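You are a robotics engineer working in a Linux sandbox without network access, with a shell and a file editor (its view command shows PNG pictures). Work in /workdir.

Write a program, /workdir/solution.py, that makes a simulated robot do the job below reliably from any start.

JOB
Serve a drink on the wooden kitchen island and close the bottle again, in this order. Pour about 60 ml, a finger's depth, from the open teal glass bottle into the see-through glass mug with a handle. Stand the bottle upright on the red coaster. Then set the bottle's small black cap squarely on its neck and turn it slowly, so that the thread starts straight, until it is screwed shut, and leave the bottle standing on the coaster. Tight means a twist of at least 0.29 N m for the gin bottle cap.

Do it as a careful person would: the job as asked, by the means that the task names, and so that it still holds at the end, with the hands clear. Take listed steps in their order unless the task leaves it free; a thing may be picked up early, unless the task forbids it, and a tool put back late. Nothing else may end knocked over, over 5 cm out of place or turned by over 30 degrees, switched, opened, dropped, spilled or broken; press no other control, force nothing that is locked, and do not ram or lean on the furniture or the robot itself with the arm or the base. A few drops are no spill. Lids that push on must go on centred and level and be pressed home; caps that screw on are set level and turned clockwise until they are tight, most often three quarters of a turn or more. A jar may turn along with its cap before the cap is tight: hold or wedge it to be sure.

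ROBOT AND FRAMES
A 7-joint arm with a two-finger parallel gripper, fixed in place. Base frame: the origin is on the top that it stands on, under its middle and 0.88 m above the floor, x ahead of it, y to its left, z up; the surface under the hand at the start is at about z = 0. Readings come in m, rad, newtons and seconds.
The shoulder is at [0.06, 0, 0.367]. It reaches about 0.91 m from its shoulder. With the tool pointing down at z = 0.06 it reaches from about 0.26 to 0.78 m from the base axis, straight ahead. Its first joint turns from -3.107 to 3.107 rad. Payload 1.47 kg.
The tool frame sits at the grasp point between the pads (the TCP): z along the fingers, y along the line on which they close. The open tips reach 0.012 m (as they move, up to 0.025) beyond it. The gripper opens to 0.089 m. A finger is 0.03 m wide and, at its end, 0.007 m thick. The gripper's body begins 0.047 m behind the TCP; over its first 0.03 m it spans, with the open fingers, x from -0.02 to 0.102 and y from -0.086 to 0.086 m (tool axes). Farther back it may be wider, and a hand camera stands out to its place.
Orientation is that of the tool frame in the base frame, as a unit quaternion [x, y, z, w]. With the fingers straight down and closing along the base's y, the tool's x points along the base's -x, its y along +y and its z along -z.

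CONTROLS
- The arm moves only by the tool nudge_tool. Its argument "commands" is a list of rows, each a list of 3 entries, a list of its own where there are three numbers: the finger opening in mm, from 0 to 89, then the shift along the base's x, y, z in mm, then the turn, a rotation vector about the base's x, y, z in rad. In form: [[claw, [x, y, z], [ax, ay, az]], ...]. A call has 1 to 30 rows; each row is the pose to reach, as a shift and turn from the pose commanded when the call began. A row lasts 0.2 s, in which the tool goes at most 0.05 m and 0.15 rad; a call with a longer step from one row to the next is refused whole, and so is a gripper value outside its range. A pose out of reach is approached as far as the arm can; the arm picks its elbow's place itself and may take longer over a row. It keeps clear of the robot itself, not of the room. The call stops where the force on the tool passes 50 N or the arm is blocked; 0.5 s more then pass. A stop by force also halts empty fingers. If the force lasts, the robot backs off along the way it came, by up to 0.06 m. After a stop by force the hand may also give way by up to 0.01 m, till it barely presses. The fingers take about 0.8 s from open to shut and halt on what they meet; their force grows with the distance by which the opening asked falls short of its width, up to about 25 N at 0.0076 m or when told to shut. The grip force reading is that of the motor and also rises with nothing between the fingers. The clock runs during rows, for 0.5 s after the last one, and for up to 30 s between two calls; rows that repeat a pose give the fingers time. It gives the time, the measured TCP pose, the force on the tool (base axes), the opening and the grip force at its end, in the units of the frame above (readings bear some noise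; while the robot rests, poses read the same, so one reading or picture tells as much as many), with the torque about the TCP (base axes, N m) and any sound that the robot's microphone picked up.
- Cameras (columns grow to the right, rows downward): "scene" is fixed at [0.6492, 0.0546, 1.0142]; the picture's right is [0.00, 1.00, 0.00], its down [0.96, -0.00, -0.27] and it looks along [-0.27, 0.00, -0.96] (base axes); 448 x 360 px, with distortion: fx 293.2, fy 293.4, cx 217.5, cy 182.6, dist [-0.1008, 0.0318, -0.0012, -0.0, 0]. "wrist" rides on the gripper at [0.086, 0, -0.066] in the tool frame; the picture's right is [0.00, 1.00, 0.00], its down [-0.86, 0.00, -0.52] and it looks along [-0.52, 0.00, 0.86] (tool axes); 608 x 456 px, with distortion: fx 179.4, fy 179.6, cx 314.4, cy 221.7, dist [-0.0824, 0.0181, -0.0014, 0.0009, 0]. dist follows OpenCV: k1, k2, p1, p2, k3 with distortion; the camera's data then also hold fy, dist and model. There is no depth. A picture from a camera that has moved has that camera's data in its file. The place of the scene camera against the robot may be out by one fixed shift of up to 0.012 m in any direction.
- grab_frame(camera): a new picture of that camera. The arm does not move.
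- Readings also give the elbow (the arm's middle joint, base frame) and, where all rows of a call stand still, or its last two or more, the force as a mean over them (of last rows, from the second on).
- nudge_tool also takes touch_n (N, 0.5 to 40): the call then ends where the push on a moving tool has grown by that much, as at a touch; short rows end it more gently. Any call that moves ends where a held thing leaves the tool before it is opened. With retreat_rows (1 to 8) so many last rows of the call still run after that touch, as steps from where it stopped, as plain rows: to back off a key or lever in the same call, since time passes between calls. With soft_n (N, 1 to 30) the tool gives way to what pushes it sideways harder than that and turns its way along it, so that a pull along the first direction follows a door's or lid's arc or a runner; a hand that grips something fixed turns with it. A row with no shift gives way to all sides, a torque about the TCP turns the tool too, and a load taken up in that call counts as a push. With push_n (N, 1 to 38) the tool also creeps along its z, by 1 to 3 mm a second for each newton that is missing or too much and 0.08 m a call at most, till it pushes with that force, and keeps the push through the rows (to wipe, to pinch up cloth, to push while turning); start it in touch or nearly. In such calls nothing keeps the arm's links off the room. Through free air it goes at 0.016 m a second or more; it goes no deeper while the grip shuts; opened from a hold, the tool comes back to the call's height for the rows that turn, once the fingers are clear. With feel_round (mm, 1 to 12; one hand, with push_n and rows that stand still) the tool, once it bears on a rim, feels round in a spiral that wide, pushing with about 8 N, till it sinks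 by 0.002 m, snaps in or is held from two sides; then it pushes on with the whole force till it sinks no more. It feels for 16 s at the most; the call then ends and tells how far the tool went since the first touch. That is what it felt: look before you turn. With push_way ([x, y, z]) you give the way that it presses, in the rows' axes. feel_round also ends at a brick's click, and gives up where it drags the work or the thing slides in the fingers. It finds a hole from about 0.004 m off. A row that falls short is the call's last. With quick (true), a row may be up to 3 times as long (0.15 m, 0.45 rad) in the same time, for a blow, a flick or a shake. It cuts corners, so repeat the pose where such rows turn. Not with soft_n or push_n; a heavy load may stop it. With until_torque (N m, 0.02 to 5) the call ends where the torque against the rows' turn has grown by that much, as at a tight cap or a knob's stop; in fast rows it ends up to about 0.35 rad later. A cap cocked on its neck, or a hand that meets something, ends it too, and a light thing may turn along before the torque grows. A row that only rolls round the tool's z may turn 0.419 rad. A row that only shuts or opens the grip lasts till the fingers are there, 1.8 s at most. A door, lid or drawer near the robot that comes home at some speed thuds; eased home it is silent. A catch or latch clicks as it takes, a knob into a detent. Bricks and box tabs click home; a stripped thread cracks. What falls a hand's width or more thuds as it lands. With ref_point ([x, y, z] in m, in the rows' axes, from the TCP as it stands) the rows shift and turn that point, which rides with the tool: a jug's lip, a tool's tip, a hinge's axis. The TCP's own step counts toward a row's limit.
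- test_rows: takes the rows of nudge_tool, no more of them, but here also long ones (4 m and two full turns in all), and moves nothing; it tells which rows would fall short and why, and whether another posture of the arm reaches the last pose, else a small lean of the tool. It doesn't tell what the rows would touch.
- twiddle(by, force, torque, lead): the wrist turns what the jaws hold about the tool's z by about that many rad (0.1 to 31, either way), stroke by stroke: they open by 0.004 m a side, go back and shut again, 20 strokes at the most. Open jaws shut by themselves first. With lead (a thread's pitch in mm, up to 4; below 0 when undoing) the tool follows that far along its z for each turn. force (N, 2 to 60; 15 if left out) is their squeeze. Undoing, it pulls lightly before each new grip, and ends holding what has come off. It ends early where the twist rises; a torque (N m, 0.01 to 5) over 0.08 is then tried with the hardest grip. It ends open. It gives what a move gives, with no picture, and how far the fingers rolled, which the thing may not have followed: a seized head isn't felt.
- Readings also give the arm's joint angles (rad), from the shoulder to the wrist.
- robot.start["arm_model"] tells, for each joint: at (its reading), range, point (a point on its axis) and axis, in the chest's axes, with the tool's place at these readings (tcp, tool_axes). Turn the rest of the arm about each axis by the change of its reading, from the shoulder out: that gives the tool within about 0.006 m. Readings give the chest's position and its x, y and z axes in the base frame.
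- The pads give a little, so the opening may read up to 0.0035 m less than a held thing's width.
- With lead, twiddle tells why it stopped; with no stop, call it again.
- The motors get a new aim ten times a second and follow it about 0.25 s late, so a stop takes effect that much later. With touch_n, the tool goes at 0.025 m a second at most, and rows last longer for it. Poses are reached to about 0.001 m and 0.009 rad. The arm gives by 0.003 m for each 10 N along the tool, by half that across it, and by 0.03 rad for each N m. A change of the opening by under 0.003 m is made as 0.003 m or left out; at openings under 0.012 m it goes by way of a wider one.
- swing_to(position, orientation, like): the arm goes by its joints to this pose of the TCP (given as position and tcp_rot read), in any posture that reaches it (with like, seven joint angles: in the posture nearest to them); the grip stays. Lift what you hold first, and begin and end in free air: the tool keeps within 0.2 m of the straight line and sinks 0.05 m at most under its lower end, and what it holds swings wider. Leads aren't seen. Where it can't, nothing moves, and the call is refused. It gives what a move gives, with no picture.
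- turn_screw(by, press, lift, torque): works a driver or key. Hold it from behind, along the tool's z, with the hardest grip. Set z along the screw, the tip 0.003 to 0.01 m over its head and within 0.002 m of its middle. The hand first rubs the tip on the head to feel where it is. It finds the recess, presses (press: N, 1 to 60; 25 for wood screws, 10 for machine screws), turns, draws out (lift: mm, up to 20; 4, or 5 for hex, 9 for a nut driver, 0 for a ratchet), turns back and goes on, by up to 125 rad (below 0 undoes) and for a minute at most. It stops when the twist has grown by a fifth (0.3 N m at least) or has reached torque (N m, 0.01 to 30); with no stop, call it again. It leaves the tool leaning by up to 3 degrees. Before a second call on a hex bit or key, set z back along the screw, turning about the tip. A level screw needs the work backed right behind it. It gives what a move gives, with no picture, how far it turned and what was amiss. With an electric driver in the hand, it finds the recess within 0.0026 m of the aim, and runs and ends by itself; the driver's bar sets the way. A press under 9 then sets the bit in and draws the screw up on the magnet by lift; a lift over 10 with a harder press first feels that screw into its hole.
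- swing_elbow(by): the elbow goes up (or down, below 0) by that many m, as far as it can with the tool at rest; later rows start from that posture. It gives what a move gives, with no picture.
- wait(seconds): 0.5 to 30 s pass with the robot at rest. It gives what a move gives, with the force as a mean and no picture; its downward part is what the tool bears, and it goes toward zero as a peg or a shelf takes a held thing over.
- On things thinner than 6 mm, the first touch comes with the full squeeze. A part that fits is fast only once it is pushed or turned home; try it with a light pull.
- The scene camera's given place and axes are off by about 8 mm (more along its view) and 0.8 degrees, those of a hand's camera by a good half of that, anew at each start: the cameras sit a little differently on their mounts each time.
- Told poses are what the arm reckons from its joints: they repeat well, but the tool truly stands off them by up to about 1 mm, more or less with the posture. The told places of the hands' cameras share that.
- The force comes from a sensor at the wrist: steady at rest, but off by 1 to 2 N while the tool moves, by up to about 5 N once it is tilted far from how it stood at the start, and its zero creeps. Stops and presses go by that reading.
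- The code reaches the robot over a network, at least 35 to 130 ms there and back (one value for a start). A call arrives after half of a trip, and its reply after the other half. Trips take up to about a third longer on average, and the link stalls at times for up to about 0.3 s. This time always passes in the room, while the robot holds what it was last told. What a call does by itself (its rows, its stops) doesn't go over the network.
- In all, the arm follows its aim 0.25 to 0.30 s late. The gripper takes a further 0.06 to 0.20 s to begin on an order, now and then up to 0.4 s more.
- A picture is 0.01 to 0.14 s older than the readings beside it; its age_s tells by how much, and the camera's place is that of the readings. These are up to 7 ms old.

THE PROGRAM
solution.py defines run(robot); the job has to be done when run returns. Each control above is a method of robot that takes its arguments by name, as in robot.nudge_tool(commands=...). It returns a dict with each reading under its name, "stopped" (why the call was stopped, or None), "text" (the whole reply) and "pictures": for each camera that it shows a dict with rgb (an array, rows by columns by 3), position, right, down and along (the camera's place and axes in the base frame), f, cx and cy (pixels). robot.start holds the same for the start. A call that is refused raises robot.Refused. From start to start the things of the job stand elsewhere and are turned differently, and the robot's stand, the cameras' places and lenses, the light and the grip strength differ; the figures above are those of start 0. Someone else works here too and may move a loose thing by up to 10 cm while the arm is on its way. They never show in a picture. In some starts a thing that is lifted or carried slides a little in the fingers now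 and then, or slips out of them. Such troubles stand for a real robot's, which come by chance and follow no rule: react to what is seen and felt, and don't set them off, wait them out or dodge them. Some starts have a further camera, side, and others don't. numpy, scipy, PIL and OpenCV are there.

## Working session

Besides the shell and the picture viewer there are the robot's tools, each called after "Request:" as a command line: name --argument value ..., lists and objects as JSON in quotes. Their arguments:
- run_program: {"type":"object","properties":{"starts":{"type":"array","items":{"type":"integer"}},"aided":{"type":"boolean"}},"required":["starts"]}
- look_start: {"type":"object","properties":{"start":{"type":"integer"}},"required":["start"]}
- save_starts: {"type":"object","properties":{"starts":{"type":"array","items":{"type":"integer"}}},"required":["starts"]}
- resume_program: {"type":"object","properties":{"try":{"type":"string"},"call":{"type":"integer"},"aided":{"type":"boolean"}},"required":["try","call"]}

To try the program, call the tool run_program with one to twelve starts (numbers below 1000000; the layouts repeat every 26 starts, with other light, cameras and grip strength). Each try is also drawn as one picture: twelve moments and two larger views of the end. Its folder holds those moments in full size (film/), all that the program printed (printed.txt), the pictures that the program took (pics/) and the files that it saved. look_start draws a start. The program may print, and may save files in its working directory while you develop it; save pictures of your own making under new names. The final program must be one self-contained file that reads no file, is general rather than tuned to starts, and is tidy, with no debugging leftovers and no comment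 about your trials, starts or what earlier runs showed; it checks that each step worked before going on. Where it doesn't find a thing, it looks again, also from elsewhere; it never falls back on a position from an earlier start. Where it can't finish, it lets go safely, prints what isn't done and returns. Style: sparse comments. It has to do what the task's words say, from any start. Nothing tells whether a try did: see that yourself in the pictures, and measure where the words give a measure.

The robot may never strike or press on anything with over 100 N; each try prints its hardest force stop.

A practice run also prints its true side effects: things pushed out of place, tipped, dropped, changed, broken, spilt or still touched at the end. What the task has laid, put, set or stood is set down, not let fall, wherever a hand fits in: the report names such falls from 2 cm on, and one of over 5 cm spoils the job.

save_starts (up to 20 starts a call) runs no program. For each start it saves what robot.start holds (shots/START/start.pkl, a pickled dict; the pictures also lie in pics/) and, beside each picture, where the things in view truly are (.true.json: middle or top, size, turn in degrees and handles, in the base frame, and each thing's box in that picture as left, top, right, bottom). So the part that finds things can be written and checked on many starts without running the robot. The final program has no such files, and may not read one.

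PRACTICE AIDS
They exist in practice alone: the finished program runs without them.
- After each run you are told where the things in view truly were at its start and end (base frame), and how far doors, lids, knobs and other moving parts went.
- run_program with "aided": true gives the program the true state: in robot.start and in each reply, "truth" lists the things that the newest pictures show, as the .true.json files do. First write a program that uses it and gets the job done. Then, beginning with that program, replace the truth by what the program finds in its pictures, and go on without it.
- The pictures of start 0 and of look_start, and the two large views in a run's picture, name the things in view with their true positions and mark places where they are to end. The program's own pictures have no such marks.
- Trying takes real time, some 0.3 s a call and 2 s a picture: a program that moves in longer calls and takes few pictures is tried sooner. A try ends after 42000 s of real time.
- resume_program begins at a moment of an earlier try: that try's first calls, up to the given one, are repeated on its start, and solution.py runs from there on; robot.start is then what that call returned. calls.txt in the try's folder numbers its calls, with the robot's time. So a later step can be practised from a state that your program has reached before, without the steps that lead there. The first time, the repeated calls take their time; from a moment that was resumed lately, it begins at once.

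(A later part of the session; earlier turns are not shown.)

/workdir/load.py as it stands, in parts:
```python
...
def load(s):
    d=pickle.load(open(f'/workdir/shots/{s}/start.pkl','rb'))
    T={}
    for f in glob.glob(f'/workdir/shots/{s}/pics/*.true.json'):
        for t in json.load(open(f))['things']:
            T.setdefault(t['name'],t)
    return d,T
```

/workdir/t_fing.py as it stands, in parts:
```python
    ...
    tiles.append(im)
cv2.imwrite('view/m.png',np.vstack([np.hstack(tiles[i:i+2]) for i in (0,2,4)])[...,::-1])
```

Request:
run_program --starts '[2,4,5,7,8,9,11,12,15,19,20,23]' --aided true

```text
start 2: the program ran to its end; ended at 141 s after 107 calls; force stops 0; side effects: none; picture: runs/018_start2/film.png
truly, at the start (base frame, m): gin bottle middle [0.679, -0.035, 0.122], turned 115.0 degrees; glass mug middle [0.328, 0.097, 0.05], turned -166.0 degrees; coaster middle [0.514, 0.028, 0.003], turned -148.0 degrees; blender lid middle [0.35, -0.45, 0.3], turned 180.0 degrees; blender jug middle [0.325, -0.45, 0.203], turned -180.0 degrees; blender rotor middle [0.35, -0.45, 0.127], turned to -0.0 degrees (shut 0.0, open 360.0); blender speed dial middle [0.35, -0.362, 0.048], turned to 0.0 degrees (shut 0.0, open 120.0); jug blender middle [0.35, -0.45, 0.067], turned 180.0 degrees; milk jug middle [0.26, -0.162, 0.065], turned 90.0 degrees; mixer head middle [0.69, -0.441, 0.247], turned to -0.0 degrees (shut 0.0, open 52.0); strawberry middle [0.378, -0.189, 0.017], turned 1.0 degrees; strawberry middle [0.417, -0.195, 0.017], turned -13.0 degrees; frothing jug middle [0.086, -0.413, 0.097], turned 130.0 degrees; strawberry middle [0.461, -0.194, 0.016], turned -20.0 degrees; strawberry middle [0.425, -0.161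, 0.016], turned 22.0 degrees; strawberry middle [0.373, -0.139, 0.015], turned -3.0 degrees
truly, at the end (base frame, m): gin bottle middle [0.516, 0.026, 0.127], turned 61.0 degrees; glass mug middle [0.328, 0.097, 0.05], turned -166.0 degrees; coaster middle [0.515, 0.028, 0.003], turned -149.0 degrees; gin bottle cap middle [0.516, 0.026, 0.24], turned 52.0 degrees; strawberry middle [0.452, -0.141, 0.015], turned -105.0 degrees; cream jug middle [0.59, -0.173, 0.045], turned 90.0 degrees; strawberry middle [0.425, -0.161, 0.016], turned 22.0 degrees; strawberry middle [0.373, -0.139, 0.015], turned -3.0 degrees; strawberry middle [0.461, -0.194, 0.016], turned -20.0 degrees; punnet middle [0.42, -0.17, 0.015], turned 0.0 degrees; strawberry middle [0.417, -0.195, 0.017], turned -13.0 degrees; strawberry middle [0.378, -0.189, 0.017], turned 1.0 degrees; teaspoon middle [0.69, -0.18, 0.004], turned 85.0 degrees; milk jug middle [0.26, -0.162, 0.065], turned 90.0 degrees; fork middle [0.745, -0.2, 0.002], turned 92.0 degrees
truly, parts that move: blender rotor turns from 0 (shut) to 360 (open) degrees: -0 at the start, -0 to -0 on the way, -0 at the end; blender speed dial turns from 0 (shut) to 120 (open) degrees: 0 at the start, 0 to 0 on the way, 0 at the end; mixer head turns from 0 (shut) to 52 (open) degrees: -0 at the start, -0 to -0 on the way, -0 at the end; mixer whisk turns from 0 (shut) to 360 (open) degrees: -0 at the start, -0 to -0 on the way, -0 at the end

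start 4: the program ran to its end; ended at 61 s after 51 calls; force stops 0; side effects: none; picture: runs/018_start4/film.png
truly, at the start (base frame, m): gin bottle middle [0.643, -0.053, 0.122], turned -87.0 degrees; glass mug middle [0.273, 0.06, 0.05], turned 94.0 degrees; coaster middle [0.662, 0.082, 0.003], turned 124.0 degrees; milk jug middle [0.26, -0.162, 0.065], turned 90.0 degrees; blender lid middle [0.35, -0.45, 0.3], turned 180.0 degrees
truly, at the end (base frame, m): gin bottle middle [0.667, 0.071, 0.127], turned -77.0 degrees; glass mug middle [0.273, 0.06, 0.05], turned 94.0 degrees; coaster middle [0.662, 0.082, 0.003], turned 123.0 degrees; gin bottle cap middle [0.77, 0.03, 0.012], turned 0.0 degrees; cream jug middle [0.59, -0.173, 0.045], turned 90.0 degrees
truly, parts that move: mixer whisk turns from 0 (shut) to 360 (open) degrees: -0 at the start, -0 to -0 on the way, -0 at the end

start 5: the program ran to its end; ended at 142 s after 110 calls; force stops 0; side effects: none; picture: runs/018_start5/film.png
truly, at the start (base frame, m): gin bottle middle [0.653, -0.012, 0.122], turned -142.0 degrees; glass mug middle [0.265, -0.012, 0.05], turned -103.0 degrees; coaster middle [0.508, 0.041, 0.003], turned -101.0 degrees
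truly, at the end (base frame, m): gin bottle middle [0.51, 0.041, 0.127], turned 163.0 degrees; glass mug middle [0.265, -0.012, 0.05], turned -103.0 degrees; coaster middle [0.509, 0.041, 0.003], turned -103.0 degrees; gin bottle cap middle [0.51, 0.041, 0.24], turned 55.0 degrees; strawberry middle [0.452, -0.141, 0.015], turned -105.0 degrees; cream jug middle [0.59, -0.173, 0.045], turned 90.0 degrees; strawberry middle [0.425, -0.161, 0.016], turned 22.0 degrees; strawberry middle [0.373, -0.139, 0.015], turned -3.0 degrees; punnet middle [0.42, -0.17, 0.015], turned 0.0 degrees; strawberry middle [0.461, -0.194, 0.016], turned -20.0 degrees; strawberry middle [0.417, -0.195, 0.017], turned -13.0 degrees; strawberry middle [0.378, -0.189, 0.017], turned 1.0 degrees; milk jug middle [0.26, -0.162, 0.065], turned 90.0 degrees; teaspoon middle [0.69, -0.18, 0.004], turned 85.0 degrees
truly, parts that move: mixer whisk turns from 0 (shut) to 360 (open) degrees: -0 at the start, -0 to -0 on the way, -0 at the end

start 7: the program ran to its end; ended at 129 s after 101 calls; force stops 0; side effects: none; picture: runs/018_start7/film.png
truly, at the start (base frame, m): gin bottle middle [0.659, -0.005, 0.122], turned -150.0 degrees; glass mug middle [0.297, 0.047, 0.05], turned -179.0 degrees; coaster middle [0.486, -0.035, 0.003], turned 84.0 degrees; milk jug middle [0.26, -0.162, 0.065], turned 90.0 degrees; blender lid middle [0.35, -0.45, 0.3], turned 180.0 degrees; strawberry middle [0.373, -0.139, 0.015], turned -3.0 degrees; strawberry middle [0.425, -0.161, 0.016], turned 22.0 degrees; strawberry middle [0.378, -0.189, 0.017], turned 1.0 degrees; strawberry middle [0.452, -0.141, 0.015], turned -105.0 degrees; strawberry middle [0.417, -0.195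, 0.017], turned -13.0 degrees; punnet middle [0.42, -0.17, 0.015], turned 0.0 degrees; strawberry middle [0.461, -0.194, 0.016], turned -20.0 degrees; blender jug middle [0.325, -0.45, 0.203], turned -180.0 degrees; cream jug middle [0.59, -0.173, 0.045], turned 90.0 degrees
truly, at the end (base frame, m): gin bottle middle [0.485, -0.037, 0.128], turned 142.0 degrees; glass mug middle [0.297, 0.047, 0.05], turned -179.0 degrees; coaster middle [0.487, -0.035, 0.003], turned 83.0 degrees; gin bottle cap middle [0.485, -0.037, 0.241], turned 44.0 degrees; cream jug middle [0.59, -0.173, 0.045], turned 90.0 degrees; strawberry middle [0.425, -0.161, 0.016], turned 22.0 degrees; strawberry middle [0.461, -0.194, 0.016], turned -20.0 degrees; punnet middle [0.42, -0.17, 0.015], turned 0.0 degrees; strawberry middle [0.417, -0.195, 0.017], turned -13.0 degrees; strawberry middle [0.378, -0.189, 0.017], turned 1.0 degrees; milk jug middle [0.26, -0.162, 0.065], turned 90.0 degrees; teaspoon middle [0.69, -0.18, 0.004], turned 85.0 degrees; blender lid middle [0.35, -0.45, 0.3], turned 180.0 degrees; fork middle [0.745, -0.2, 0.002], turned 92.0 degrees; blender speed dial middle [0.35, -0.362, 0.048], turned to 0.0 degrees (shut 0.0, open 120.0)
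truly, parts that move: mixer whisk turns from 0 (shut) to 360 (open) degrees: -0 at the start, -0 to -0 on the way, -0 at the end; blender speed dial turns from 0 (shut) to 120 (open) degrees: 0 at the start, 0 to 0 on the way, 0 at the end

start 8: the program ran to its end; ended at 137 s after 109 calls; force stops 0; side effects: none; picture: runs/018_start8/film.png
truly, at the start (base frame, m): gin bottle middle [0.662, 0.048, 0.122], turned 94.0 degrees; glass mug middle [0.302, -0.004, 0.05], turned -63.0 degrees; coaster middle [0.516, 0.077, 0.003], turned 177.0 degrees; blender lid middle [0.35, -0.45, 0.3], turned 180.0 degrees; blender jug middle [0.325, -0.45, 0.203], turned -180.0 degrees; blender rotor middle [0.35, -0.45, 0.127], turned to -0.0 degrees (shut 0.0, open 360.0); milk jug middle [0.26, -0.162, 0.065], turned 90.0 degrees; blender speed dial middle [0.35, -0.362, 0.048], turned to 0.0 degrees (shut 0.0, open 120.0); strawberry middle [0.417, -0.195, 0.017], turned -13.0 degrees; strawberry middle [0.378, -0.189, 0.017], turned 1.0 degrees; strawberry middle [0.461, -0.194, 0.016], turned -20.0 degrees; strawberry middle [0.425, -0.161, 0.016], turned 22.0 degrees; strawberry middle [0.373, -0.139, 0.015], turned -3.0 degrees; punnet middle [0.42, -0.17, 0.015], turned 0.0 degrees; mixer head middle [0.69, -0.441, 0.247], turned to -0.0 degrees (shut 0.0, open 52.0); strawberry middle [0.452, -0.141, 0.015], turned -105.0 degrees
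truly, at the end (base frame, m): gin bottle middle [0.517, 0.075, 0.127], turned 42.0 degrees; glass mug middle [0.302, -0.004, 0.05], turned -63.0 degrees; coaster middle [0.517, 0.077, 0.003], turned 176.0 degrees; gin bottle cap middle [0.517, 0.075, 0.24], turned 66.0 degrees; strawberry middle [0.452, -0.141, 0.015], turned -105.0 degrees; cream jug middle [0.59, -0.173, 0.045], turned 90.0 degrees; strawberry middle [0.425, -0.161, 0.016], turned 22.0 degrees; strawberry middle [0.373, -0.139, 0.015], turned -3.0 degrees; punnet middle [0.42, -0.17, 0.015], turned 0.0 degrees; strawberry middle [0.461, -0.194, 0.016], turned -20.0 degrees; strawberry middle [0.417, -0.195, 0.017], turned -13.0 degrees; strawberry middle [0.378, -0.189, 0.017], turned 1.0 degrees; teaspoon middle [0.69, -0.18, 0.004], turned 85.0 degrees; milk jug middle [0.26, -0.162, 0.065], turned 90.0 degrees
truly, parts that move: blender rotor turns from 0 (shut) to 360 (open) degrees: -0 at the start, -0 to -0 on the way, -0 at the end; blender speed dial turns from 0 (shut) to 120 (open) degrees: 0 at the start, 0 to 0 on the way, 0 at the end; mixer head turns from 0 (shut) to 52 (open) degrees: -0 at the start, -0 to -0 on the way, -0 at the end; mixer whisk turns from 0 (shut) to 360 (open) degrees: -0 at the start, -0 to -0 on the way, -0 at the end

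start 9: the program ran to its end; ended at 132 s after 107 calls; force stops 0; side effects: none; picture: runs/018_start9/film.png
truly, at the start (base frame, m): gin bottle middle [0.65, -0.031, 0.122], turned -179.0 degrees; glass mug middle [0.335, 0.051, 0.05], turned -147.0 degrees; coaster middle [0.512, 0.108, 0.003], turned -13.0 degrees; milk jug middle [0.26, -0.162, 0.065], turned 90.0 degrees; strawberry middle [0.373, -0.139, 0.015], turned -3.0 degrees; strawberry middle [0.452, -0.141, 0.015], turned -105.0 degrees; strawberry middle [0.425, -0.161, 0.016], turned 22.0 degrees; strawberry middle [0.378, -0.189, 0.017], turned 1.0 degrees; punnet middle [0.42, -0.17, 0.015], turned 0.0 degrees; strawberry middle [0.417, -0.195, 0.017], turned -13.0 degrees; strawberry middle [0.461, -0.194, 0.016], turned -20.0 degrees; cream jug middle [0.59, -0.173, 0.045], turned 90.0 degrees; blender lid middle [0.35, -0.45, 0.3], turned 180.0 degrees
truly, at the end (base frame, m): gin bottle middle [0.511, 0.107, 0.128], turned 132.0 degrees; glass mug middle [0.335, 0.051, 0.05], turned -147.0 degrees; coaster middle [0.513, 0.108, 0.003], turned -15.0 degrees; gin bottle cap middle [0.511, 0.107, 0.241], turned 46.0 degrees; strawberry middle [0.452, -0.141, 0.015], turned -105.0 degrees; cream jug middle [0.59, -0.173, 0.045], turned 90.0 degrees; strawberry middle [0.425, -0.161, 0.016], turned 22.0 degrees; strawberry middle [0.373, -0.139, 0.015], turned -3.0 degrees; punnet middle [0.42, -0.17, 0.015], turned 0.0 degrees; strawberry middle [0.461, -0.194, 0.016], turned -20.0 degrees; strawberry middle [0.417, -0.195, 0.017], turned -13.0 degrees; strawberry middle [0.378, -0.189, 0.017], turned 1.0 degrees
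truly, parts that move: mixer whisk turns from 0 (shut) to 360 (open) degrees: -0 at the start, -0 to -0 on the way, -0 at the end

start 11: the program ran to its end; ended at 134 s after 108 calls; force stops 0; side effects: none; picture: runs/018_start11/film.png
truly, at the start (base frame, m): gin bottle middle [0.772, 0.105, 0.122], turned -92.0 degrees; glass mug middle [0.301, 0.104, 0.05], turned 3.0 degrees; coaster middle [0.524, 0.011, 0.003], turned 88.0 degrees; blender lid middle [0.35, -0.45, 0.3], turned 180.0 degrees; blender jug middle [0.325, -0.45, 0.203], turned -180.0 degrees; milk jug middle [0.26, -0.162, 0.065], turned 90.0 degrees; blender rotor middle [0.35, -0.45, 0.127], turned to -0.0 degrees (shut 0.0, open 360.0); strawberry middle [0.417, -0.195, 0.017], turned -13.0 degrees; strawberry middle [0.378, -0.189, 0.017], turned 1.0 degrees; strawberry middle [0.425, -0.161, 0.016], turned 22.0 degrees; strawberry middle [0.373, -0.139, 0.015], turned -3.0 degrees; strawberry middle [0.452, -0.141, 0.015], turned -105.0 degrees; strawberry middle [0.461, -0.194, 0.016], turned -20.0 degrees; punnet middle [0.42, -0.17, 0.015], turned 0.0 degrees; blender speed dial middle [0.35, -0.362, 0.048], turned to 0.0 degrees (shut 0.0, open 120.0); cream jug middle [0.59, -0.173, 0.045], turned 90.0 degrees
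truly, at the end (base frame, m): gin bottle middle [0.527, -0.003, 0.127], turned -173.0 degrees; glass mug middle [0.301, 0.104, 0.05], turned 3.0 degrees; coaster middle [0.524, 0.011, 0.003], turned 86.0 degrees; gin bottle cap middle [0.527, -0.003, 0.24], turned 40.0 degrees; cream jug middle [0.59, -0.173, 0.045], turned 90.0 degrees; strawberry middle [0.452, -0.141, 0.015], turned -105.0 degrees; strawberry middle [0.425, -0.161, 0.016], turned 22.0 degrees; strawberry middle [0.461, -0.194, 0.016], turned -20.0 degrees; strawberry middle [0.373, -0.139, 0.015], turned -3.0 degrees; punnet middle [0.42, -0.17, 0.015], turned 0.0 degrees; strawberry middle [0.417, -0.195, 0.017], turned -13.0 degrees; strawberry middle [0.378, -0.189, 0.017], turned 1.0 degrees; teaspoon middle [0.69, -0.18, 0.004], turned 85.0 degrees; milk jug middle [0.26, -0.162, 0.065], turned 90.0 degrees; fork middle [0.745, -0.2, 0.002], turned 92.0 degrees
truly, parts that move: blender rotor turns from 0 (shut) to 360 (open) degrees: -0 at the start, -0 to -0 on the way, -0 at the end; blender speed dial turns from 0 (shut) to 120 (open) degrees: 0 at the start, 0 to 0 on the way, 0 at the end; mixer whisk turns from 0 (shut) to 360 (open) degrees: -0 at the start, -0 to -0 on the way, -0 at the end

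start 12: the program ran to its end; ended at 26 s after 27 calls; force stops 0; side effects: gin bottle is still touched; picture: runs/018_start12/film.png
truly, at the start (base frame, m): gin bottle middle [0.506, 0.106, 0.122], turned -26.0 degrees; glass mug middle [0.357, 0.08, 0.05], turned 145.0 degrees; coaster middle [0.504, -0.05, 0.003], turned 92.0 degrees
truly, at the end (base frame, m): gin bottle middle [0.505, 0.109, 0.122], turned -31.0 degrees; glass mug middle [0.357, 0.08, 0.05], turned 145.0 degrees; coaster middle [0.504, -0.05, 0.003], turned 92.0 degrees; strawberry middle [0.452, -0.141, 0.015], turned -105.0 degrees; gin bottle cap middle [0.77, 0.03, 0.012], turned 0.0 degrees; strawberry middle [0.425, -0.161, 0.016], turned 22.0 degrees; cream jug middle [0.59, -0.173, 0.045], turned 90.0 degrees; strawberry middle [0.373, -0.139, 0.015], turned -3.0 degrees; punnet middle [0.42, -0.17, 0.015], turned 0.0 degrees; strawberry middle [0.461, -0.194, 0.016], turned -20.0 degrees; strawberry middle [0.417, -0.195, 0.017], turned -13.0 degrees; strawberry middle [0.378, -0.189, 0.017], turned 1.0 degrees; teaspoon middle [0.69, -0.18, 0.004], turned 85.0 degrees; milk jug middle [0.26, -0.162, 0.065], turned 90.0 degrees; fork middle [0.745, -0.2, 0.002], turned 92.0 degrees

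start 15: the program ran to its end; ended at 125 s after 102 calls; force stops 0; side effects: none; picture: runs/018_start15/film.png
truly, at the start (base frame, m): gin bottle middle [0.492, -0.399, 0.122], turned 76.0 degrees; glass mug middle [0.206, -0.062, 0.05], turned -66.0 degrees; coaster middle [0.29, -0.205, 0.003], turned -49.0 degrees
truly, at the end (base frame, m): gin bottle middle [0.291, -0.205, 0.127], turned -12.0 degrees; glass mug middle [0.206, -0.062, 0.05], turned -66.0 degrees; coaster middle [0.29, -0.205, 0.003], turned -50.0 degrees; gin bottle cap middle [0.291, -0.205, 0.24], turned 2.0 degrees; strawberry middle [0.13, -0.327, 0.015], turned -48.0 degrees; strawberry middle [0.184, -0.384, 0.015], turned -150.0 degrees; milk jug middle [0.034, -0.263, 0.065], turned 45.0 degrees; strawberry middle [0.152, -0.379, 0.016], turned -23.0 degrees; punnet middle [0.141, -0.382, 0.015], turned -45.0 degrees; strawberry middle [0.098, -0.366, 0.017], turned -44.0 degrees; strawberry middle [0.122, -0.398, 0.017], turned -58.0 degrees; strawberry middle [0.153, -0.428, 0.016], turned -65.0 degrees; cream jug middle [0.26, -0.504, 0.045], turned 45.0 degrees
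truly, parts that move: mixer whisk turns from 0 (shut) to 360 (open) degrees: -0 at the start, -0 to -0 on the way, -0 at the end

start 19: the program ran to its end; ended at 126 s after 102 calls; force stops 0; side effects: none; picture: runs/018_start19/film.png
truly, at the start (base frame, m): gin bottle middle [0.637, 0.037, 0.122], turned -63.0 degrees; glass mug middle [0.305, 0.102, 0.05], turned -27.0 degrees; coaster middle [0.369, -0.049, 0.003], turned 97.0 degrees; milk jug middle [0.26, -0.162, 0.065], turned 90.0 degrees; blender lid middle [0.35, -0.45, 0.3], turned 180.0 degrees
truly, at the end (base frame, m): gin bottle middle [0.371, -0.051, 0.128], turned -155.0 degrees; glass mug middle [0.305, 0.102, 0.05], turned -27.0 degrees; coaster middle [0.37, -0.049, 0.003], turned 95.0 degrees; gin bottle cap middle [0.371, -0.051, 0.241], turned 38.0 degrees; milk jug middle [0.26, -0.162, 0.065], turned 90.0 degrees; strawberry middle [0.373, -0.139, 0.015], turned -3.0 degrees; strawberry middle [0.425, -0.161, 0.016], turned 22.0 degrees; strawberry middle [0.452, -0.141, 0.015], turned -105.0 degrees; strawberry middle [0.378, -0.189, 0.017], turned 1.0 degrees; punnet middle [0.42, -0.17, 0.015], turned 0.0 degrees; strawberry middle [0.417, -0.195, 0.017], turned -13.0 degrees; strawberry middle [0.461, -0.194, 0.016], turned -20.0 degrees; cream jug middle [0.59, -0.173, 0.045], turned 90.0 degrees; blender lid middle [0.35, -0.45, 0.3], turned 180.0 degrees; blender speed dial middle [0.35, -0.362, 0.048], turned to 0.0 degrees (shut 0.0, open 120.0); blender jug middle [0.325, -0.45, 0.203], turned -180.0 degrees
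truly, parts that move: mixer whisk turns from 0 (shut) to 360 (open) degrees: -0 at the start, -0 to -0 on the way, -0 at the end; blender speed dial turns from 0 (shut) to 120 (open) degrees: 0 at the start, 0 to 0 on the way, 0 at the end

start 20: the program ran to its end; ended at 4 s after 7 calls; force stops 0; side effects: none; picture: runs/018_start20/film.png
truly, at the start (base frame, m): gin bottle middle [0.584, -0.629, 0.122], turned 135.0 degrees; glass mug middle [0.157, -0.181, 0.05], turned 13.0 degrees; coaster middle [0.371, -0.264, 0.003], turned 77.0 degrees
truly, at the end (base frame, m): gin bottle middle [0.584, -0.629, 0.122], turned 135.0 degrees; glass mug middle [0.157, -0.181, 0.05], turned 13.0 degrees; coaster middle [0.371, -0.264, 0.003], turned 77.0 degrees

start 23: the program ran to its end; ended at 138 s after 102 calls; force stops 0; side effects: none; picture: runs/018_start23/film.png
truly, at the start (base frame, m): gin bottle middle [0.487, 0.417, 0.122], turned 128.0 degrees; glass mug middle [0.22, 0.189, 0.05], turned -124.0 degrees; coaster middle [0.27, 0.356, 0.003], turned -140.0 degrees; blender lid middle [0.53, -0.106, 0.3], turned -135.0 degrees
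truly, at the end (base frame, m): gin bottle middle [0.269, 0.356, 0.128], turned 70.0 degrees; glass mug middle [0.22, 0.189, 0.05], turned -124.0 degrees; coaster middle [0.27, 0.357, 0.003], turned -141.0 degrees; gin bottle cap middle [0.269, 0.356, 0.241], turned 95.0 degrees; strawberry middle [0.384, 0.184, 0.015], turned -60.0 degrees; cream jug middle [0.504, 0.26, 0.045], turned 135.0 degrees; strawberry middle [0.379, 0.152, 0.016], turned 67.0 degrees; strawberry middle [0.327, 0.13, 0.015], turned 42.0 degrees; punnet middle [0.382, 0.141, 0.015], turned 45.0 degrees; strawberry middle [0.428, 0.153, 0.016], turned 25.0 degrees; strawberry middle [0.398, 0.122, 0.017], turned 32.0 degrees; strawberry middle [0.366, 0.098, 0.017], turned 46.0 degrees; milk jug middle [0.263, 0.034, 0.065], turned 135.0 degrees; teaspoon middle [0.58, 0.325, 0.004], turned 130.0 degrees
truly, parts that move: mixer whisk turns from 0 (shut) to 360 (open) degrees: -0 at the start, -0 to -0 on the way, -0 at the end; mixer head turns from 0 (shut) to 52 (open) degrees: -0 at the start, -0 to -0 on the way, -0 at the end
```

```bash
cd /workdir; for s in 4 12 20; do echo "--- $s"; grep -v '^$' runs/018_start$s/printed.txt | tail -n $([ $s = 4 ] && echo 26 || echo 10) | cut -c1-250; done; grep -E "hops|drop|Not done|sunk" runs/01[78]*/printed.txt
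```

```text
--- 4
 #13 swing 13.5 [0.5975, 0.111, 0.3602] F [-0.3, -0.2, -0.2] T [-0.04, -0.01, 0.05] w 0.0888 q [0.7, 0.65, -0.04, 1.61, -1.29, 1.86, 2.29]   
 #14 nudge 15.8 [0.5974, 0.1102, 0.1175] F [-0.7, 0.1, -0.3] T [-0.04, -0.01, 0.1] w 0.0888 q [0.68, 1.21, -0.03, 1.34, -1.22, 1.77, 2.58]   
 #17 nudge 17.3 [0.6216, 0.0254, 0.1177] F [-0.6, -0.2, -0.2] T [-0.03, -0.01, 0.1] w 0.0888 q [0.58, 1.14, -0.1, 1.49, -1.3, 1.62, 2.62]   
 #20 nudge 18.6 [0.6284, -0.0013, 0.1186] F [-0.8, -0.1, 0.0] T [-0.01, 0.0, 0.12] w 0.0888 q [0.55, 1.12, -0.13, 1.52, -1.32, 1.58, 2.63]   
 #21 nudge 19.5 [0.6285, 0.0007, 0.1182] F [-0.4, 0.3, 0.1] T [-0.01, 0.01, 0.06] w 0.0888 q [0.55, 1.12, -0.12, 1.52, -1.32, 1.58, 2.63]   
 #22 nudge 22.4 [0.6421, -0.0535, 0.118] F [-0.5, 0.2, 0.1] T [0.01, 0.01, 0.07] w 0.0888 q [0.47, 1.11, -0.16, 1.56, -1.4, 1.51, 2.65]   
 #23 nudge 24.3 [0.6425, -0.0531, 0.1182] F [-0.15, 0.3, 0.12] T [0.13, 0.0, 0.06] w 0.0809 q [0.47, 1.11, -0.15, 1.56, -1.4, 1.51, 2.65]   
 #24 nudge 25.8 [0.6428, -0.0527, 0.137] F [-0.6, -0.5, -7.1] T [0.0, 0.0, 0.1] w 0.0809 q [0.47, 1.06, -0.16, 1.6, -1.4, 1.51, 2.64]  B[0.643, -0.053, 0.141] y-87.0 t0 in[4, 0, 0]  
== pour
 #26 nudge 28.2 [0.6434, -0.0527, 0.2706] F [-0.3, 0.0, -6.7] T [0.04, 0.01, 0.06] w 0.0809 q [0.51, 0.72, -0.2, 1.77, -1.42, 1.52, 2.48]  B[0.643, -0.053, 0.274] y-87.0 t0 in[3, 0, 0]  
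 #27 nudge 32.5 [0.3072, 0.197, 0.2407] F [0.4, -0.4, -7.0] T [-0.15, -0.11, -0.07] w 0.0809 q [0.6, 0.92, 0.01, 1.44, 0.09, 2.36, 2.32]  B[0.309, 0.195, 0.243] y-157.0 t51 in[4, 0, 0]  
 #31 nudge 34.8 [0.2433, 0.181, 0.239] F [-0.2, -0.1, -6.6] T [-0.16, -0.1, 0.0] w 0.0809 q [0.55, 0.71, -0.06, 1.85, 0.31, 2.15, 2.37]  B[0.244, 0.179, 0.241] y-174.0 t52 in[3, 0, 0]  
 #32 nudge 36.3 [0.2439, 0.1811, 0.1651] F [0.1, -0.1, -7.0] T [-0.19, -0.07, 0.01] w 0.0809 q [0.53, 0.89, -0.04, 1.78, 0.3, 2.03, 2.34]  B[0.245, 0.179, 0.167] y-174.0 t52 in[3, 0, -1]  
 #35 nudge 38.7 [0.2428, 0.1802, 0.2695] F [0.0, -0.4, -6.8] T [-0.17, -0.07, -0.04] w 0.0809 q [0.54, 0.63, -0.06, 1.87, 0.31, 2.2, 2.4]  B[0.243, 0.178, 0.272] y-174.0 t51 in[3, 1, 0]  
== stand_bottle
 #36 nudge 44.5 [0.6166, 0.1716, 0.2703] F [-0.9, 0.0, -6.7] T [0.04, 0.03, 0.11] w 0.0805 q [0.76, 0.83, -0.02, 1.56, -1.35, 1.74, 2.4]  B[0.617, 0.171, 0.271] y-77.0 t2 in[1, 0, 1]  
 #40 nudge 48.2 [0.6629, 0.0826, 0.1441] F [-0.2, -0.2, -6.4] T [0.07, 0.04, 0.08] w 0.0805 q [0.63, 1.1, -0.1, 1.47, -1.43, 1.56, 2.57]  B[0.663, 0.082, 0.135] y-77.0 t6 in[-9, 0, 1]  
 #41 nudge 49.1 [0.6617, 0.0811, 0.1388] F [-0.3, -0.6, -5.6] T [0.05, 0.01, 0.11] w 0.0805 q [0.63, 1.11, -0.1, 1.47, -1.42, 1.55, 2.57]  B[0.662, 0.081, 0.13] y-77.0 t5 in[-9, 0, 0]  
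 #42 nudge 50.3 [0.6619, 0.081, 0.1388] F [-0.1, -0.1, -3.6] T [0.09, 0.04, 0.05] w 0.0805 q [0.63, 1.11, -0.1, 1.47, -1.42, 1.55, 2.57]  C[0.662, 0.082, 0.003] y123.0 t0 stopped in row 3: the force on the tool changed by as much as was aske 
 #43 nudge 51.8 [0.6619, 0.081, 0.1387] F [-0.51, 0.02, -0.95] T [-0.03, -0.01, 0.08] w 0.0888 q [0.63, 1.11, -0.1, 1.47, -1.42, 1.55, 2.57]  B[0.667, 0.071, 0.127] y-77.0 t0 in[-12, 0, 11]  
 #44 nudge 53.5 [0.6344, 0.1343, 0.1384] F [-0.3, -0.1, 0.5] T [0.06, 0.03, 0.05] w 0.0888 q [0.71, 1.13, -0.06, 1.43, -1.36, 1.64, 2.56]   
 #45 nudge 54.8 [0.5847, 0.2332, 0.1286] F [-0.4, -0.4, -0.2] T [-0.02, -0.01, 0.1] w 0.0888 q [0.87, 1.26, -0.01, 1.2, -1.25, 1.81, 2.5]   
 #48 nudge 57.0 [0.5851, 0.2331, 0.3602] F [-0.7, 0.0, -0.1] T [-0.01, -0.01, 0.09] w 0.0888 q [0.89, 0.74, -0.03, 1.47, -1.32, 1.88, 2.24]   
== set_cap
 #49 swing 60.3 [0.6401, 0.0711, 0.4] F [0.0, 0.0, -0.2] T [-0.01, -0.02, 0.01] w 0.0888 q [0.12, 0.0, 0.02, 2.04, -0.13, 0.57, 0.22]   
Not done: there is no free way for the arm
--- 12
 #17 nudge 14.7 [0.4899, 0.1838, 0.1168] F [0.3, 0.5, 0.2] T [0.05, 0.01, -0.11] w 0.0888 q [0.91, 1.19, -0.04, 1.37, -0.95, 1.91, 2.65]   
 #20 nudge 15.7 [0.4952, 0.1607, 0.1188] F [-0.1, 0.1, -0.3] T [-0.03, 0.0, -0.06] w 0.0888 q [0.88, 1.14, -0.06, 1.46, -0.96, 1.86, 2.67]   
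 #21 nudge 16.5 [0.4953, 0.1587, 0.1175] F [-0.1, -0.1, -0.1] T [0.0, 0.01, -0.05] w 0.0888 q [0.88, 1.15, -0.06, 1.46, -0.96, 1.86, 2.68]   
 #22 nudge 17.3 [0.4954, 0.1604, 0.1184] F [-0.3, 0.2, -0.5] T [-0.05, 0.0, -0.04] w 0.0888 q [0.88, 1.14, -0.06, 1.46, -0.97, 1.85, 2.68]   
 #23 nudge 20.1 [0.5059, 0.1059, 0.1179] F [0.2, 0.0, -0.3] T [-0.02, 0.01, -0.09] w 0.0888 q [0.8, 1.08, -0.07, 1.61, -1.02, 1.77, 2.72]   
 #24 nudge 21.8 [0.506, 0.1054, 0.1181] F [-1.63, -0.17, 0.47] T [-0.19, 0.12, -0.15] w 0.0824 q [0.8, 1.08, -0.07, 1.61, -1.02, 1.77, 2.72]  B[0.507, 0.106, 0.122] y-26.0 t0 in[4, -1, 0]  
 #25 nudge 23.8 [0.506, 0.1056, 0.1376] F [0.3, 0.4, -6.4] T [0.05, 0.02, -0.12] w 0.0821 q [0.81, 1.01, -0.07, 1.66, -1.03, 1.77, 2.71]  B[0.506, 0.107, 0.128] y-27.0 t0 in[-10, 0, -1]  
== pour
 #27 nudge 26.0 [0.506, 0.1062, 0.2257] F [-1.4, 0.5, 0.1] T [0.04, 0.0, 0.06] w 0.0313 q [0.83, 0.79, -0.09, 1.78, -1.05, 1.82, 2.61]  B[0.505, 0.109, 0.122] y-31.0 t0 stopped in row 5: the held thing left the tool; the commanded pose is  
Not done: the arm fell short of a move
--- 20
== survey
 #2 nudge 1.0 [0.3758, -0.0964, 0.4396] F [0.2, 0.1, 0.0] T [-0.02, 0.03, 0.0] w 0.0889 q [-1.73, -1.02, 0.81, 2.12, 0.68, 1.79, 2.1]  B[0.584, -0.629, 0.122] y135.0 t0 M[0.157, -0.181, 0.05] y13.0 t0 C[0.371, -0.264, 0.003] y77.0 t0  
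 #3 nudge 2.3 [0.3766, -0.096, 0.4393] F [0.1, -0.6, -0.2] T [0.07, 0.0, 0.01] w 0.0889 q [-1.48, -0.82, 0.76, 2.15, 0.53, 1.65, 1.23]   
 #5 nudge 3.8 [0.3762, -0.0964, 0.4396] F [0.1, 0.2, 0.0] T [-0.03, 0.02, 0.0] w 0.0889 q [-1.15, -0.65, 0.6, 2.17, 0.35, 1.54, 0.19]   
Not done: it found no way there; nothing moved
runs/017_start1/printed.txt:hops 5 [-0.00101151  0.00056404 -0.0078    ]
runs/017_start1/printed.txt:sunk [-0.00111151  0.00046404 -0.0172    ]
runs/017_start1/printed.txt:drop 0.002899999999999958
runs/017_start14/printed.txt:hops 0 [-0.00012712 -0.00046229 -0.0074    ]
runs/017_start14/printed.txt:sunk [-0.00062712 -0.00036229 -0.0175    ]
runs/017_start14/printed.txt:drop 0.0030999999999999917
runs/018_start11/printed.txt:hops 1 [-0.00102542  0.00099968 -0.0084    ]
runs/018_start11/printed.txt:sunk [-0.00062542  0.00049968 -0.0179    ]
runs/018_start11/printed.txt:drop 0.0030999999999999917
runs/018_start12/printed.txt:Not done: the arm fell short of a move
runs/018_start15/printed.txt:hops 0 [-4.38525278e-04 -3.19167098e-05 -7.70000000e-03]
runs/018_start15/printed.txt:sunk [ 6.14747218e-05 -2.31916710e-04 -1.71000000e-02]
runs/018_start15/printed.txt:drop 0.0024000000000000132
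runs/018_start19/printed.txt:hops 0 [-2.85083591e-05 -4.37751905e-04 -8.20000000e-03]
runs/018_start19/printed.txt:sunk [ 0.00017149 -0.00053775 -0.0152    ]
runs/018_start19/printed.txt:drop 0.002599999999999991
runs/018_start2/printed.txt:hops 2 [-9.49168767e-06 -1.83661027e-04 -8.10000000e-03]
runs/018_start2/printed.txt:sunk [ 0.00019051 -0.00018366 -0.0158    ]
runs/018_start2/printed.txt:drop 0.0030000000000000027
runs/018_start20/printed.txt:Not done: it found no way there; nothing moved
runs/018_start23/printed.txt:hops 0 [-2.94182021e-05 -1.41299428e-04 -8.40000000e-03]
runs/018_start23/printed.txt:sunk [ 2.70581798e-04  5.87005717e-05 -1.67000000e-02]
runs/018_start23/printed.txt:drop 0.002899999999999958
runs/018_start4/printed.txt:Not done: there is no free way for the arm
runs/018_start5/printed.txt:hops 2 [ 0.00021665 -0.00117169 -0.0082    ]
runs/018_start5/printed.txt:sunk [ 0.00071665 -0.00047169 -0.0181    ]
runs/018_start5/printed.txt:drop 0.0030000000000000027
runs/018_start7/printed.txt:hops 0 [-5.99559288e-04 -9.16258542e-05 -7.90000000e-03]
runs/018_start7/printed.txt:sunk [-0.00049956 -0.00019163 -0.0167    ]
runs/018_start7/printed.txt:drop 0.0024000000000000132
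runs/018_start8/printed.txt:hops 2 [ 2.55934929e-05  2.39409428e-04 -7.90000000e-03]
runs/018_start8/printed.txt:sunk [-0.00017441  0.00023941 -0.0148    ]
runs/018_start8/printed.txt:drop 0.0030000000000000027
runs/018_start9/printed.txt:hops 0 [-0.00059846 -0.00024742 -0.0084    ]
runs/018_start9/printed.txt:sunk [-0.00059846 -0.00034742 -0.0174    ]
runs/018_start9/printed.txt:drop 0.0029000000000000137
```

```bash
cd /workdir && cat > t_slide.py <<'EOF'
import sys,re,glob
for d in sorted(sum([glob.glob(a) for a in sys.argv[1:]],[])):
    L=open(d+'/printed.txt').read().split('\n'); out=[]; last={}
    stage=''
    for l in L:
        if l.startswith('=='): stage=l[3:]
        m=re.match(r' #(\d+) \w+ ([\d.]+)',l)
        if not m: continue
        for k in 'BK':
            x=re.search(k+r'\[[^\]]*\] y\S+ t\S+ in(\[[^\]]*\])',l)
            if x and not (k=='K' and stage in('screw_cap','tighten')):
                v=eval(x.group(1))
                if k not in last or max(abs(a-b) for a,b in zip(v,last[k]))>2: out.append('%s#%s %s'%(k,m.group(1),v)); last[k]=v
        for k in 'MC':
            x=re.search(k+r'(\[[^\]]*\]) y',l)
            if x:
                v=eval(x.group(1))
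                if k in last and max(abs(a-b) for a,b in zip(v,last[k]))>0.004: out.append('%s#%s %s'%(k,m.group(1),v))
                last[k]=v
    w=[re.search(r'F \[\S+ \S+ (\S+)\]',L[i-1]).group(1) for i,l in enumerate(L) if l=='== pour']
    print(d,w,out)
EOF
python3 t_slide.py 'runs/01[78]*'
```

```text
runs/017_start1 ['-6.7'] ['B#23 [4, 0, 0]', 'B#36 [-1, 0, 0]', 'K#59 [-3, 1, 16]']
runs/017_start14 ['-8.3'] ['B#23 [4, 1, 0]', 'K#59 [-4, -1, 15]']
runs/018_start11 ['-7.7'] ['B#26 [4, 0, 0]', 'B#33 [-1, 0, -1]', 'B#37 [-6, -1, -1]', 'B#42 [-17, 0, 0]', 'B#45 [-19, 0, 12]', 'K#65 [-2, 0, 15]']
runs/018_start12 ['-6.4'] ['B#24 [4, -1, 0]', 'B#25 [-10, 0, -1]']
runs/018_start15 ['-6.9'] ['B#23 [4, 0, -1]', 'K#61 [0, 0, 14]']
runs/018_start19 ['-6.7'] ['B#23 [3, 0, -1]', 'B#39 [-2, 0, 0]', 'K#58 [-3, 1, 15]']
runs/018_start2 ['-6.6'] ['B#24 [4, 0, 1]', 'K#59 [-2, 0, 15]']
runs/018_start20 [] []
runs/018_start23 ['-6.9'] ['B#23 [4, 0, -1]', 'B#26 [0, 0, -1]', 'B#35 [-3, 0, -1]', 'K#60 [-2, 0, 16]']
runs/018_start4 ['-7.1'] ['B#24 [4, 0, 0]', 'B#36 [1, 0, 1]', 'B#40 [-9, 0, 1]', 'B#43 [-12, 0, 11]']
runs/018_start5 ['-7.1'] ['B#26 [4, -1, 0]', 'K#63 [-4, -2, 15]']
runs/018_start7 ['-5.2'] ['B#24 [3, -2, 1]', 'K#60 [-3, 1, 16]']
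runs/018_start8 ['-7.1'] ['B#26 [3, 0, 0]', 'K#61 [-3, 1, 16]']
runs/018_start9 ['-6.8'] ['B#26 [3, 0, 0]', 'K#65 [-3, 0, 15]']
```

```bash
cd /workdir && cat > data.py <<'EOF'
import pickle,glob,json,cv2,numpy as np,os
def pics(run):
    """list of dicts: meta + picture data"""
    meta=pickle.load(open(run+'/meta.pkl','rb'))
    fs=sorted(f for f in glob.glob(run+'/pics/*.png') if not os.path.basename(f).startswith('000_'))
    assert len(fs)==len(meta),(run,len(fs),len(meta))
    for m,f in zip(meta,fs):
        assert f.endswith(m['cam']+'.png'),f
        m['file']=f
    return meta
def data(f):
    j=json.load(open(f[:-4]+'.json')); j['rgb']=np.ascontiguousarray(cv2.imread(f)[...,::-1]); return j
def sheet(ims,cols,out='view/m.png',labels=None):
    h=max(i.shape[0] for i in ims); w=max(i.shape[1] for i in ims)
    S=np.zeros((h*((len(ims)+cols-1)//cols),w*cols,3),np.uint8)
    for k,i in enumerate(ims):
        i=i.copy()
        if labels: cv2.putText(i,str(labels[k]),(3,13),0,0.45,(255,255,0),1)
        S[k//cols*h:k//cols*h+i.shape[0],k%cols*w:k%cols*w+i.shape[1]]=i
    cv2.imwrite(out,S[...,::-1])
EOF
ls runs/018_start11 runs/018_start11/pics | head -30; cat runs/018_start11/pics/001_wrist.json; python3 - <<'EOF'
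from data import *
M=pics('runs/018_start11')
for i,m in enumerate(M): print(i,m['n'],m['cam'],m['tag'],m['stack'][1:],m['file'][-14:])
EOF
```

```text
runs/018_start11:
calls.txt
film
film.png
meta.pkl
pics
printed.txt
solution.py

runs/018_start11/pics:
000_scene.json
000_scene.png
000_wrist.json
000_wrist.png
001_wrist.json
001_wrist.png
004_wrist.json
004_wrist.png
006_wrist.json
006_wrist.png
009_wrist.json
009_wrist.png
010_scene.json
010_scene.png
012_wrist.json
012_wrist.png
013_scene.json
013_scene.png
017_wrist.json
017_wrist.png
{"position": [0.306, -0.1695, 0.5074], "right": [-0.0001, 1.0, -0.0012], "down": [0.8566, 0.0006, 0.516], "along": [0.516, -0.001, -0.8566], "f": 179.4, "cx": 314.4, "cy": 221.7, "fy": 179.6, "dist": [-0.0824, 0.0181, -0.0014, 0.0009, 0], "model": "radial", "age_s": 0.101}0 1 wrist  ['survey', 'run', 'run'] /001_wrist.png
1 4 wrist  ['survey', 'run', 'run'] /004_wrist.png
2 6 wrist  ['survey', 'run', 'run'] /006_wrist.png
3 8 wrist  ['survey', 'run', 'run'] /009_wrist.png
4 9 scene  ['survey', 'run', 'run'] /010_scene.png
5 11 wrist  ['survey', 'run', 'run'] /012_wrist.png
6 12 scene  ['survey', 'run', 'run'] /013_scene.png
7 15 wrist bottle ['refind', 'take_bottle', 'run'] /017_wrist.png
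8 16 scene bottle ['refind', 'take_bottle', 'run'] /018_scene.png
9 18 wrist bottle ['refind', 'take_bottle', 'run'] /020_wrist.png
10 19 scene bottle ['refind', 'take_bottle', 'run'] /021_scene.png
11 27 wrist ring ['held_ring', 'take_bottle', 'run'] /030_wrist.png
12 30 wrist ring ['held_ring', 'pour', 'run'] /035_wrist.png
13 31 wrist mug ['refind', 'pour', 'run'] /036_wrist.png
14 32 scene mug ['refind', 'pour', 'run'] /037_scene.png
15 35 wrist mug ['refind', 'pour', 'run'] /040_wrist.png
16 36 scene mug ['refind', 'pour', 'run'] /041_scene.png
17 39 wrist coaster ['refind', 'stand_bottle', 'run'] /045_wrist.png
18 40 scene coaster ['refind', 'stand_bottle', 'run'] /046_scene.png
19 41 wrist ring ['held_ring', 'stand_bottle', 'run'] /047_wrist.png
20 48 wrist bottle ['refind', 'stand_bottle', 'run'] /055_wrist.png
21 49 scene bottle ['refind', 'stand_bottle', 'run'] /056_scene.png
22 52 wrist cap ['refind', 'take_cap', 'set_cap'] /060_wrist.png
23 53 scene cap ['refind', 'take_cap', 'set_cap'] /061_scene.png
24 55 wrist cap ['refind', 'take_cap', 'set_cap'] /063_wrist.png
25 56 scene cap ['refind', 'take_cap', 'set_cap'] /064_scene.png
26 61 wrist cap ['refind', 'take_cap', 'set_cap'] /069_wrist.png
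27 62 scene cap ['refind', 'take_cap', 'set_cap'] /070_scene.png
28 64 wrist held ['take_cap', 'set_cap', 'run'] /072_wrist.png
29 66 wrist held ['take_cap', 'set_cap', 'run'] /074_wrist.png
30 70 wrist bottle ['refind', 'set_cap', 'run'] /079_wrist.png
31 71 scene bottle ['refind', 'set_cap', 'run'] /080_scene.png
32 72 wrist held ['set_cap', 'run', 'run'] /081_wrist.png
33 83 wrist capped ['screw_cap', 'run', 'run'] /094_wrist.png
34 86 wrist capped ['screw_cap', 'run', 'run'] /098_wrist.png
35 108 wrist end ['tighten', 'run', 'run'] /125_wrist.png
```

```bash
cd /workdir && python3 - <<'EOF'
from data import *
M=pics('runs/018_start9')
idx=[3,5,7,9,11,13,15,17,20,22,24,26,29,30,33,35]
sheet([cv2.resize(data(M[i]['file'])['rgb'],None,fx=0.78,fy=0.78,interpolation=cv2.INTER_AREA) for i in idx],4,labels=['%d %s'%(i,M[i]['tag']) for i in idx])
idx=[4,6,8,14,16,18,21,23,31]
sheet([data(M[i]['file'])['rgb'] for i in idx[:8]],4,'view/m2.png',labels=['%d %s'%(i,M[i]['tag']) for i in idx])
EOF
```

```text
(no output)
```

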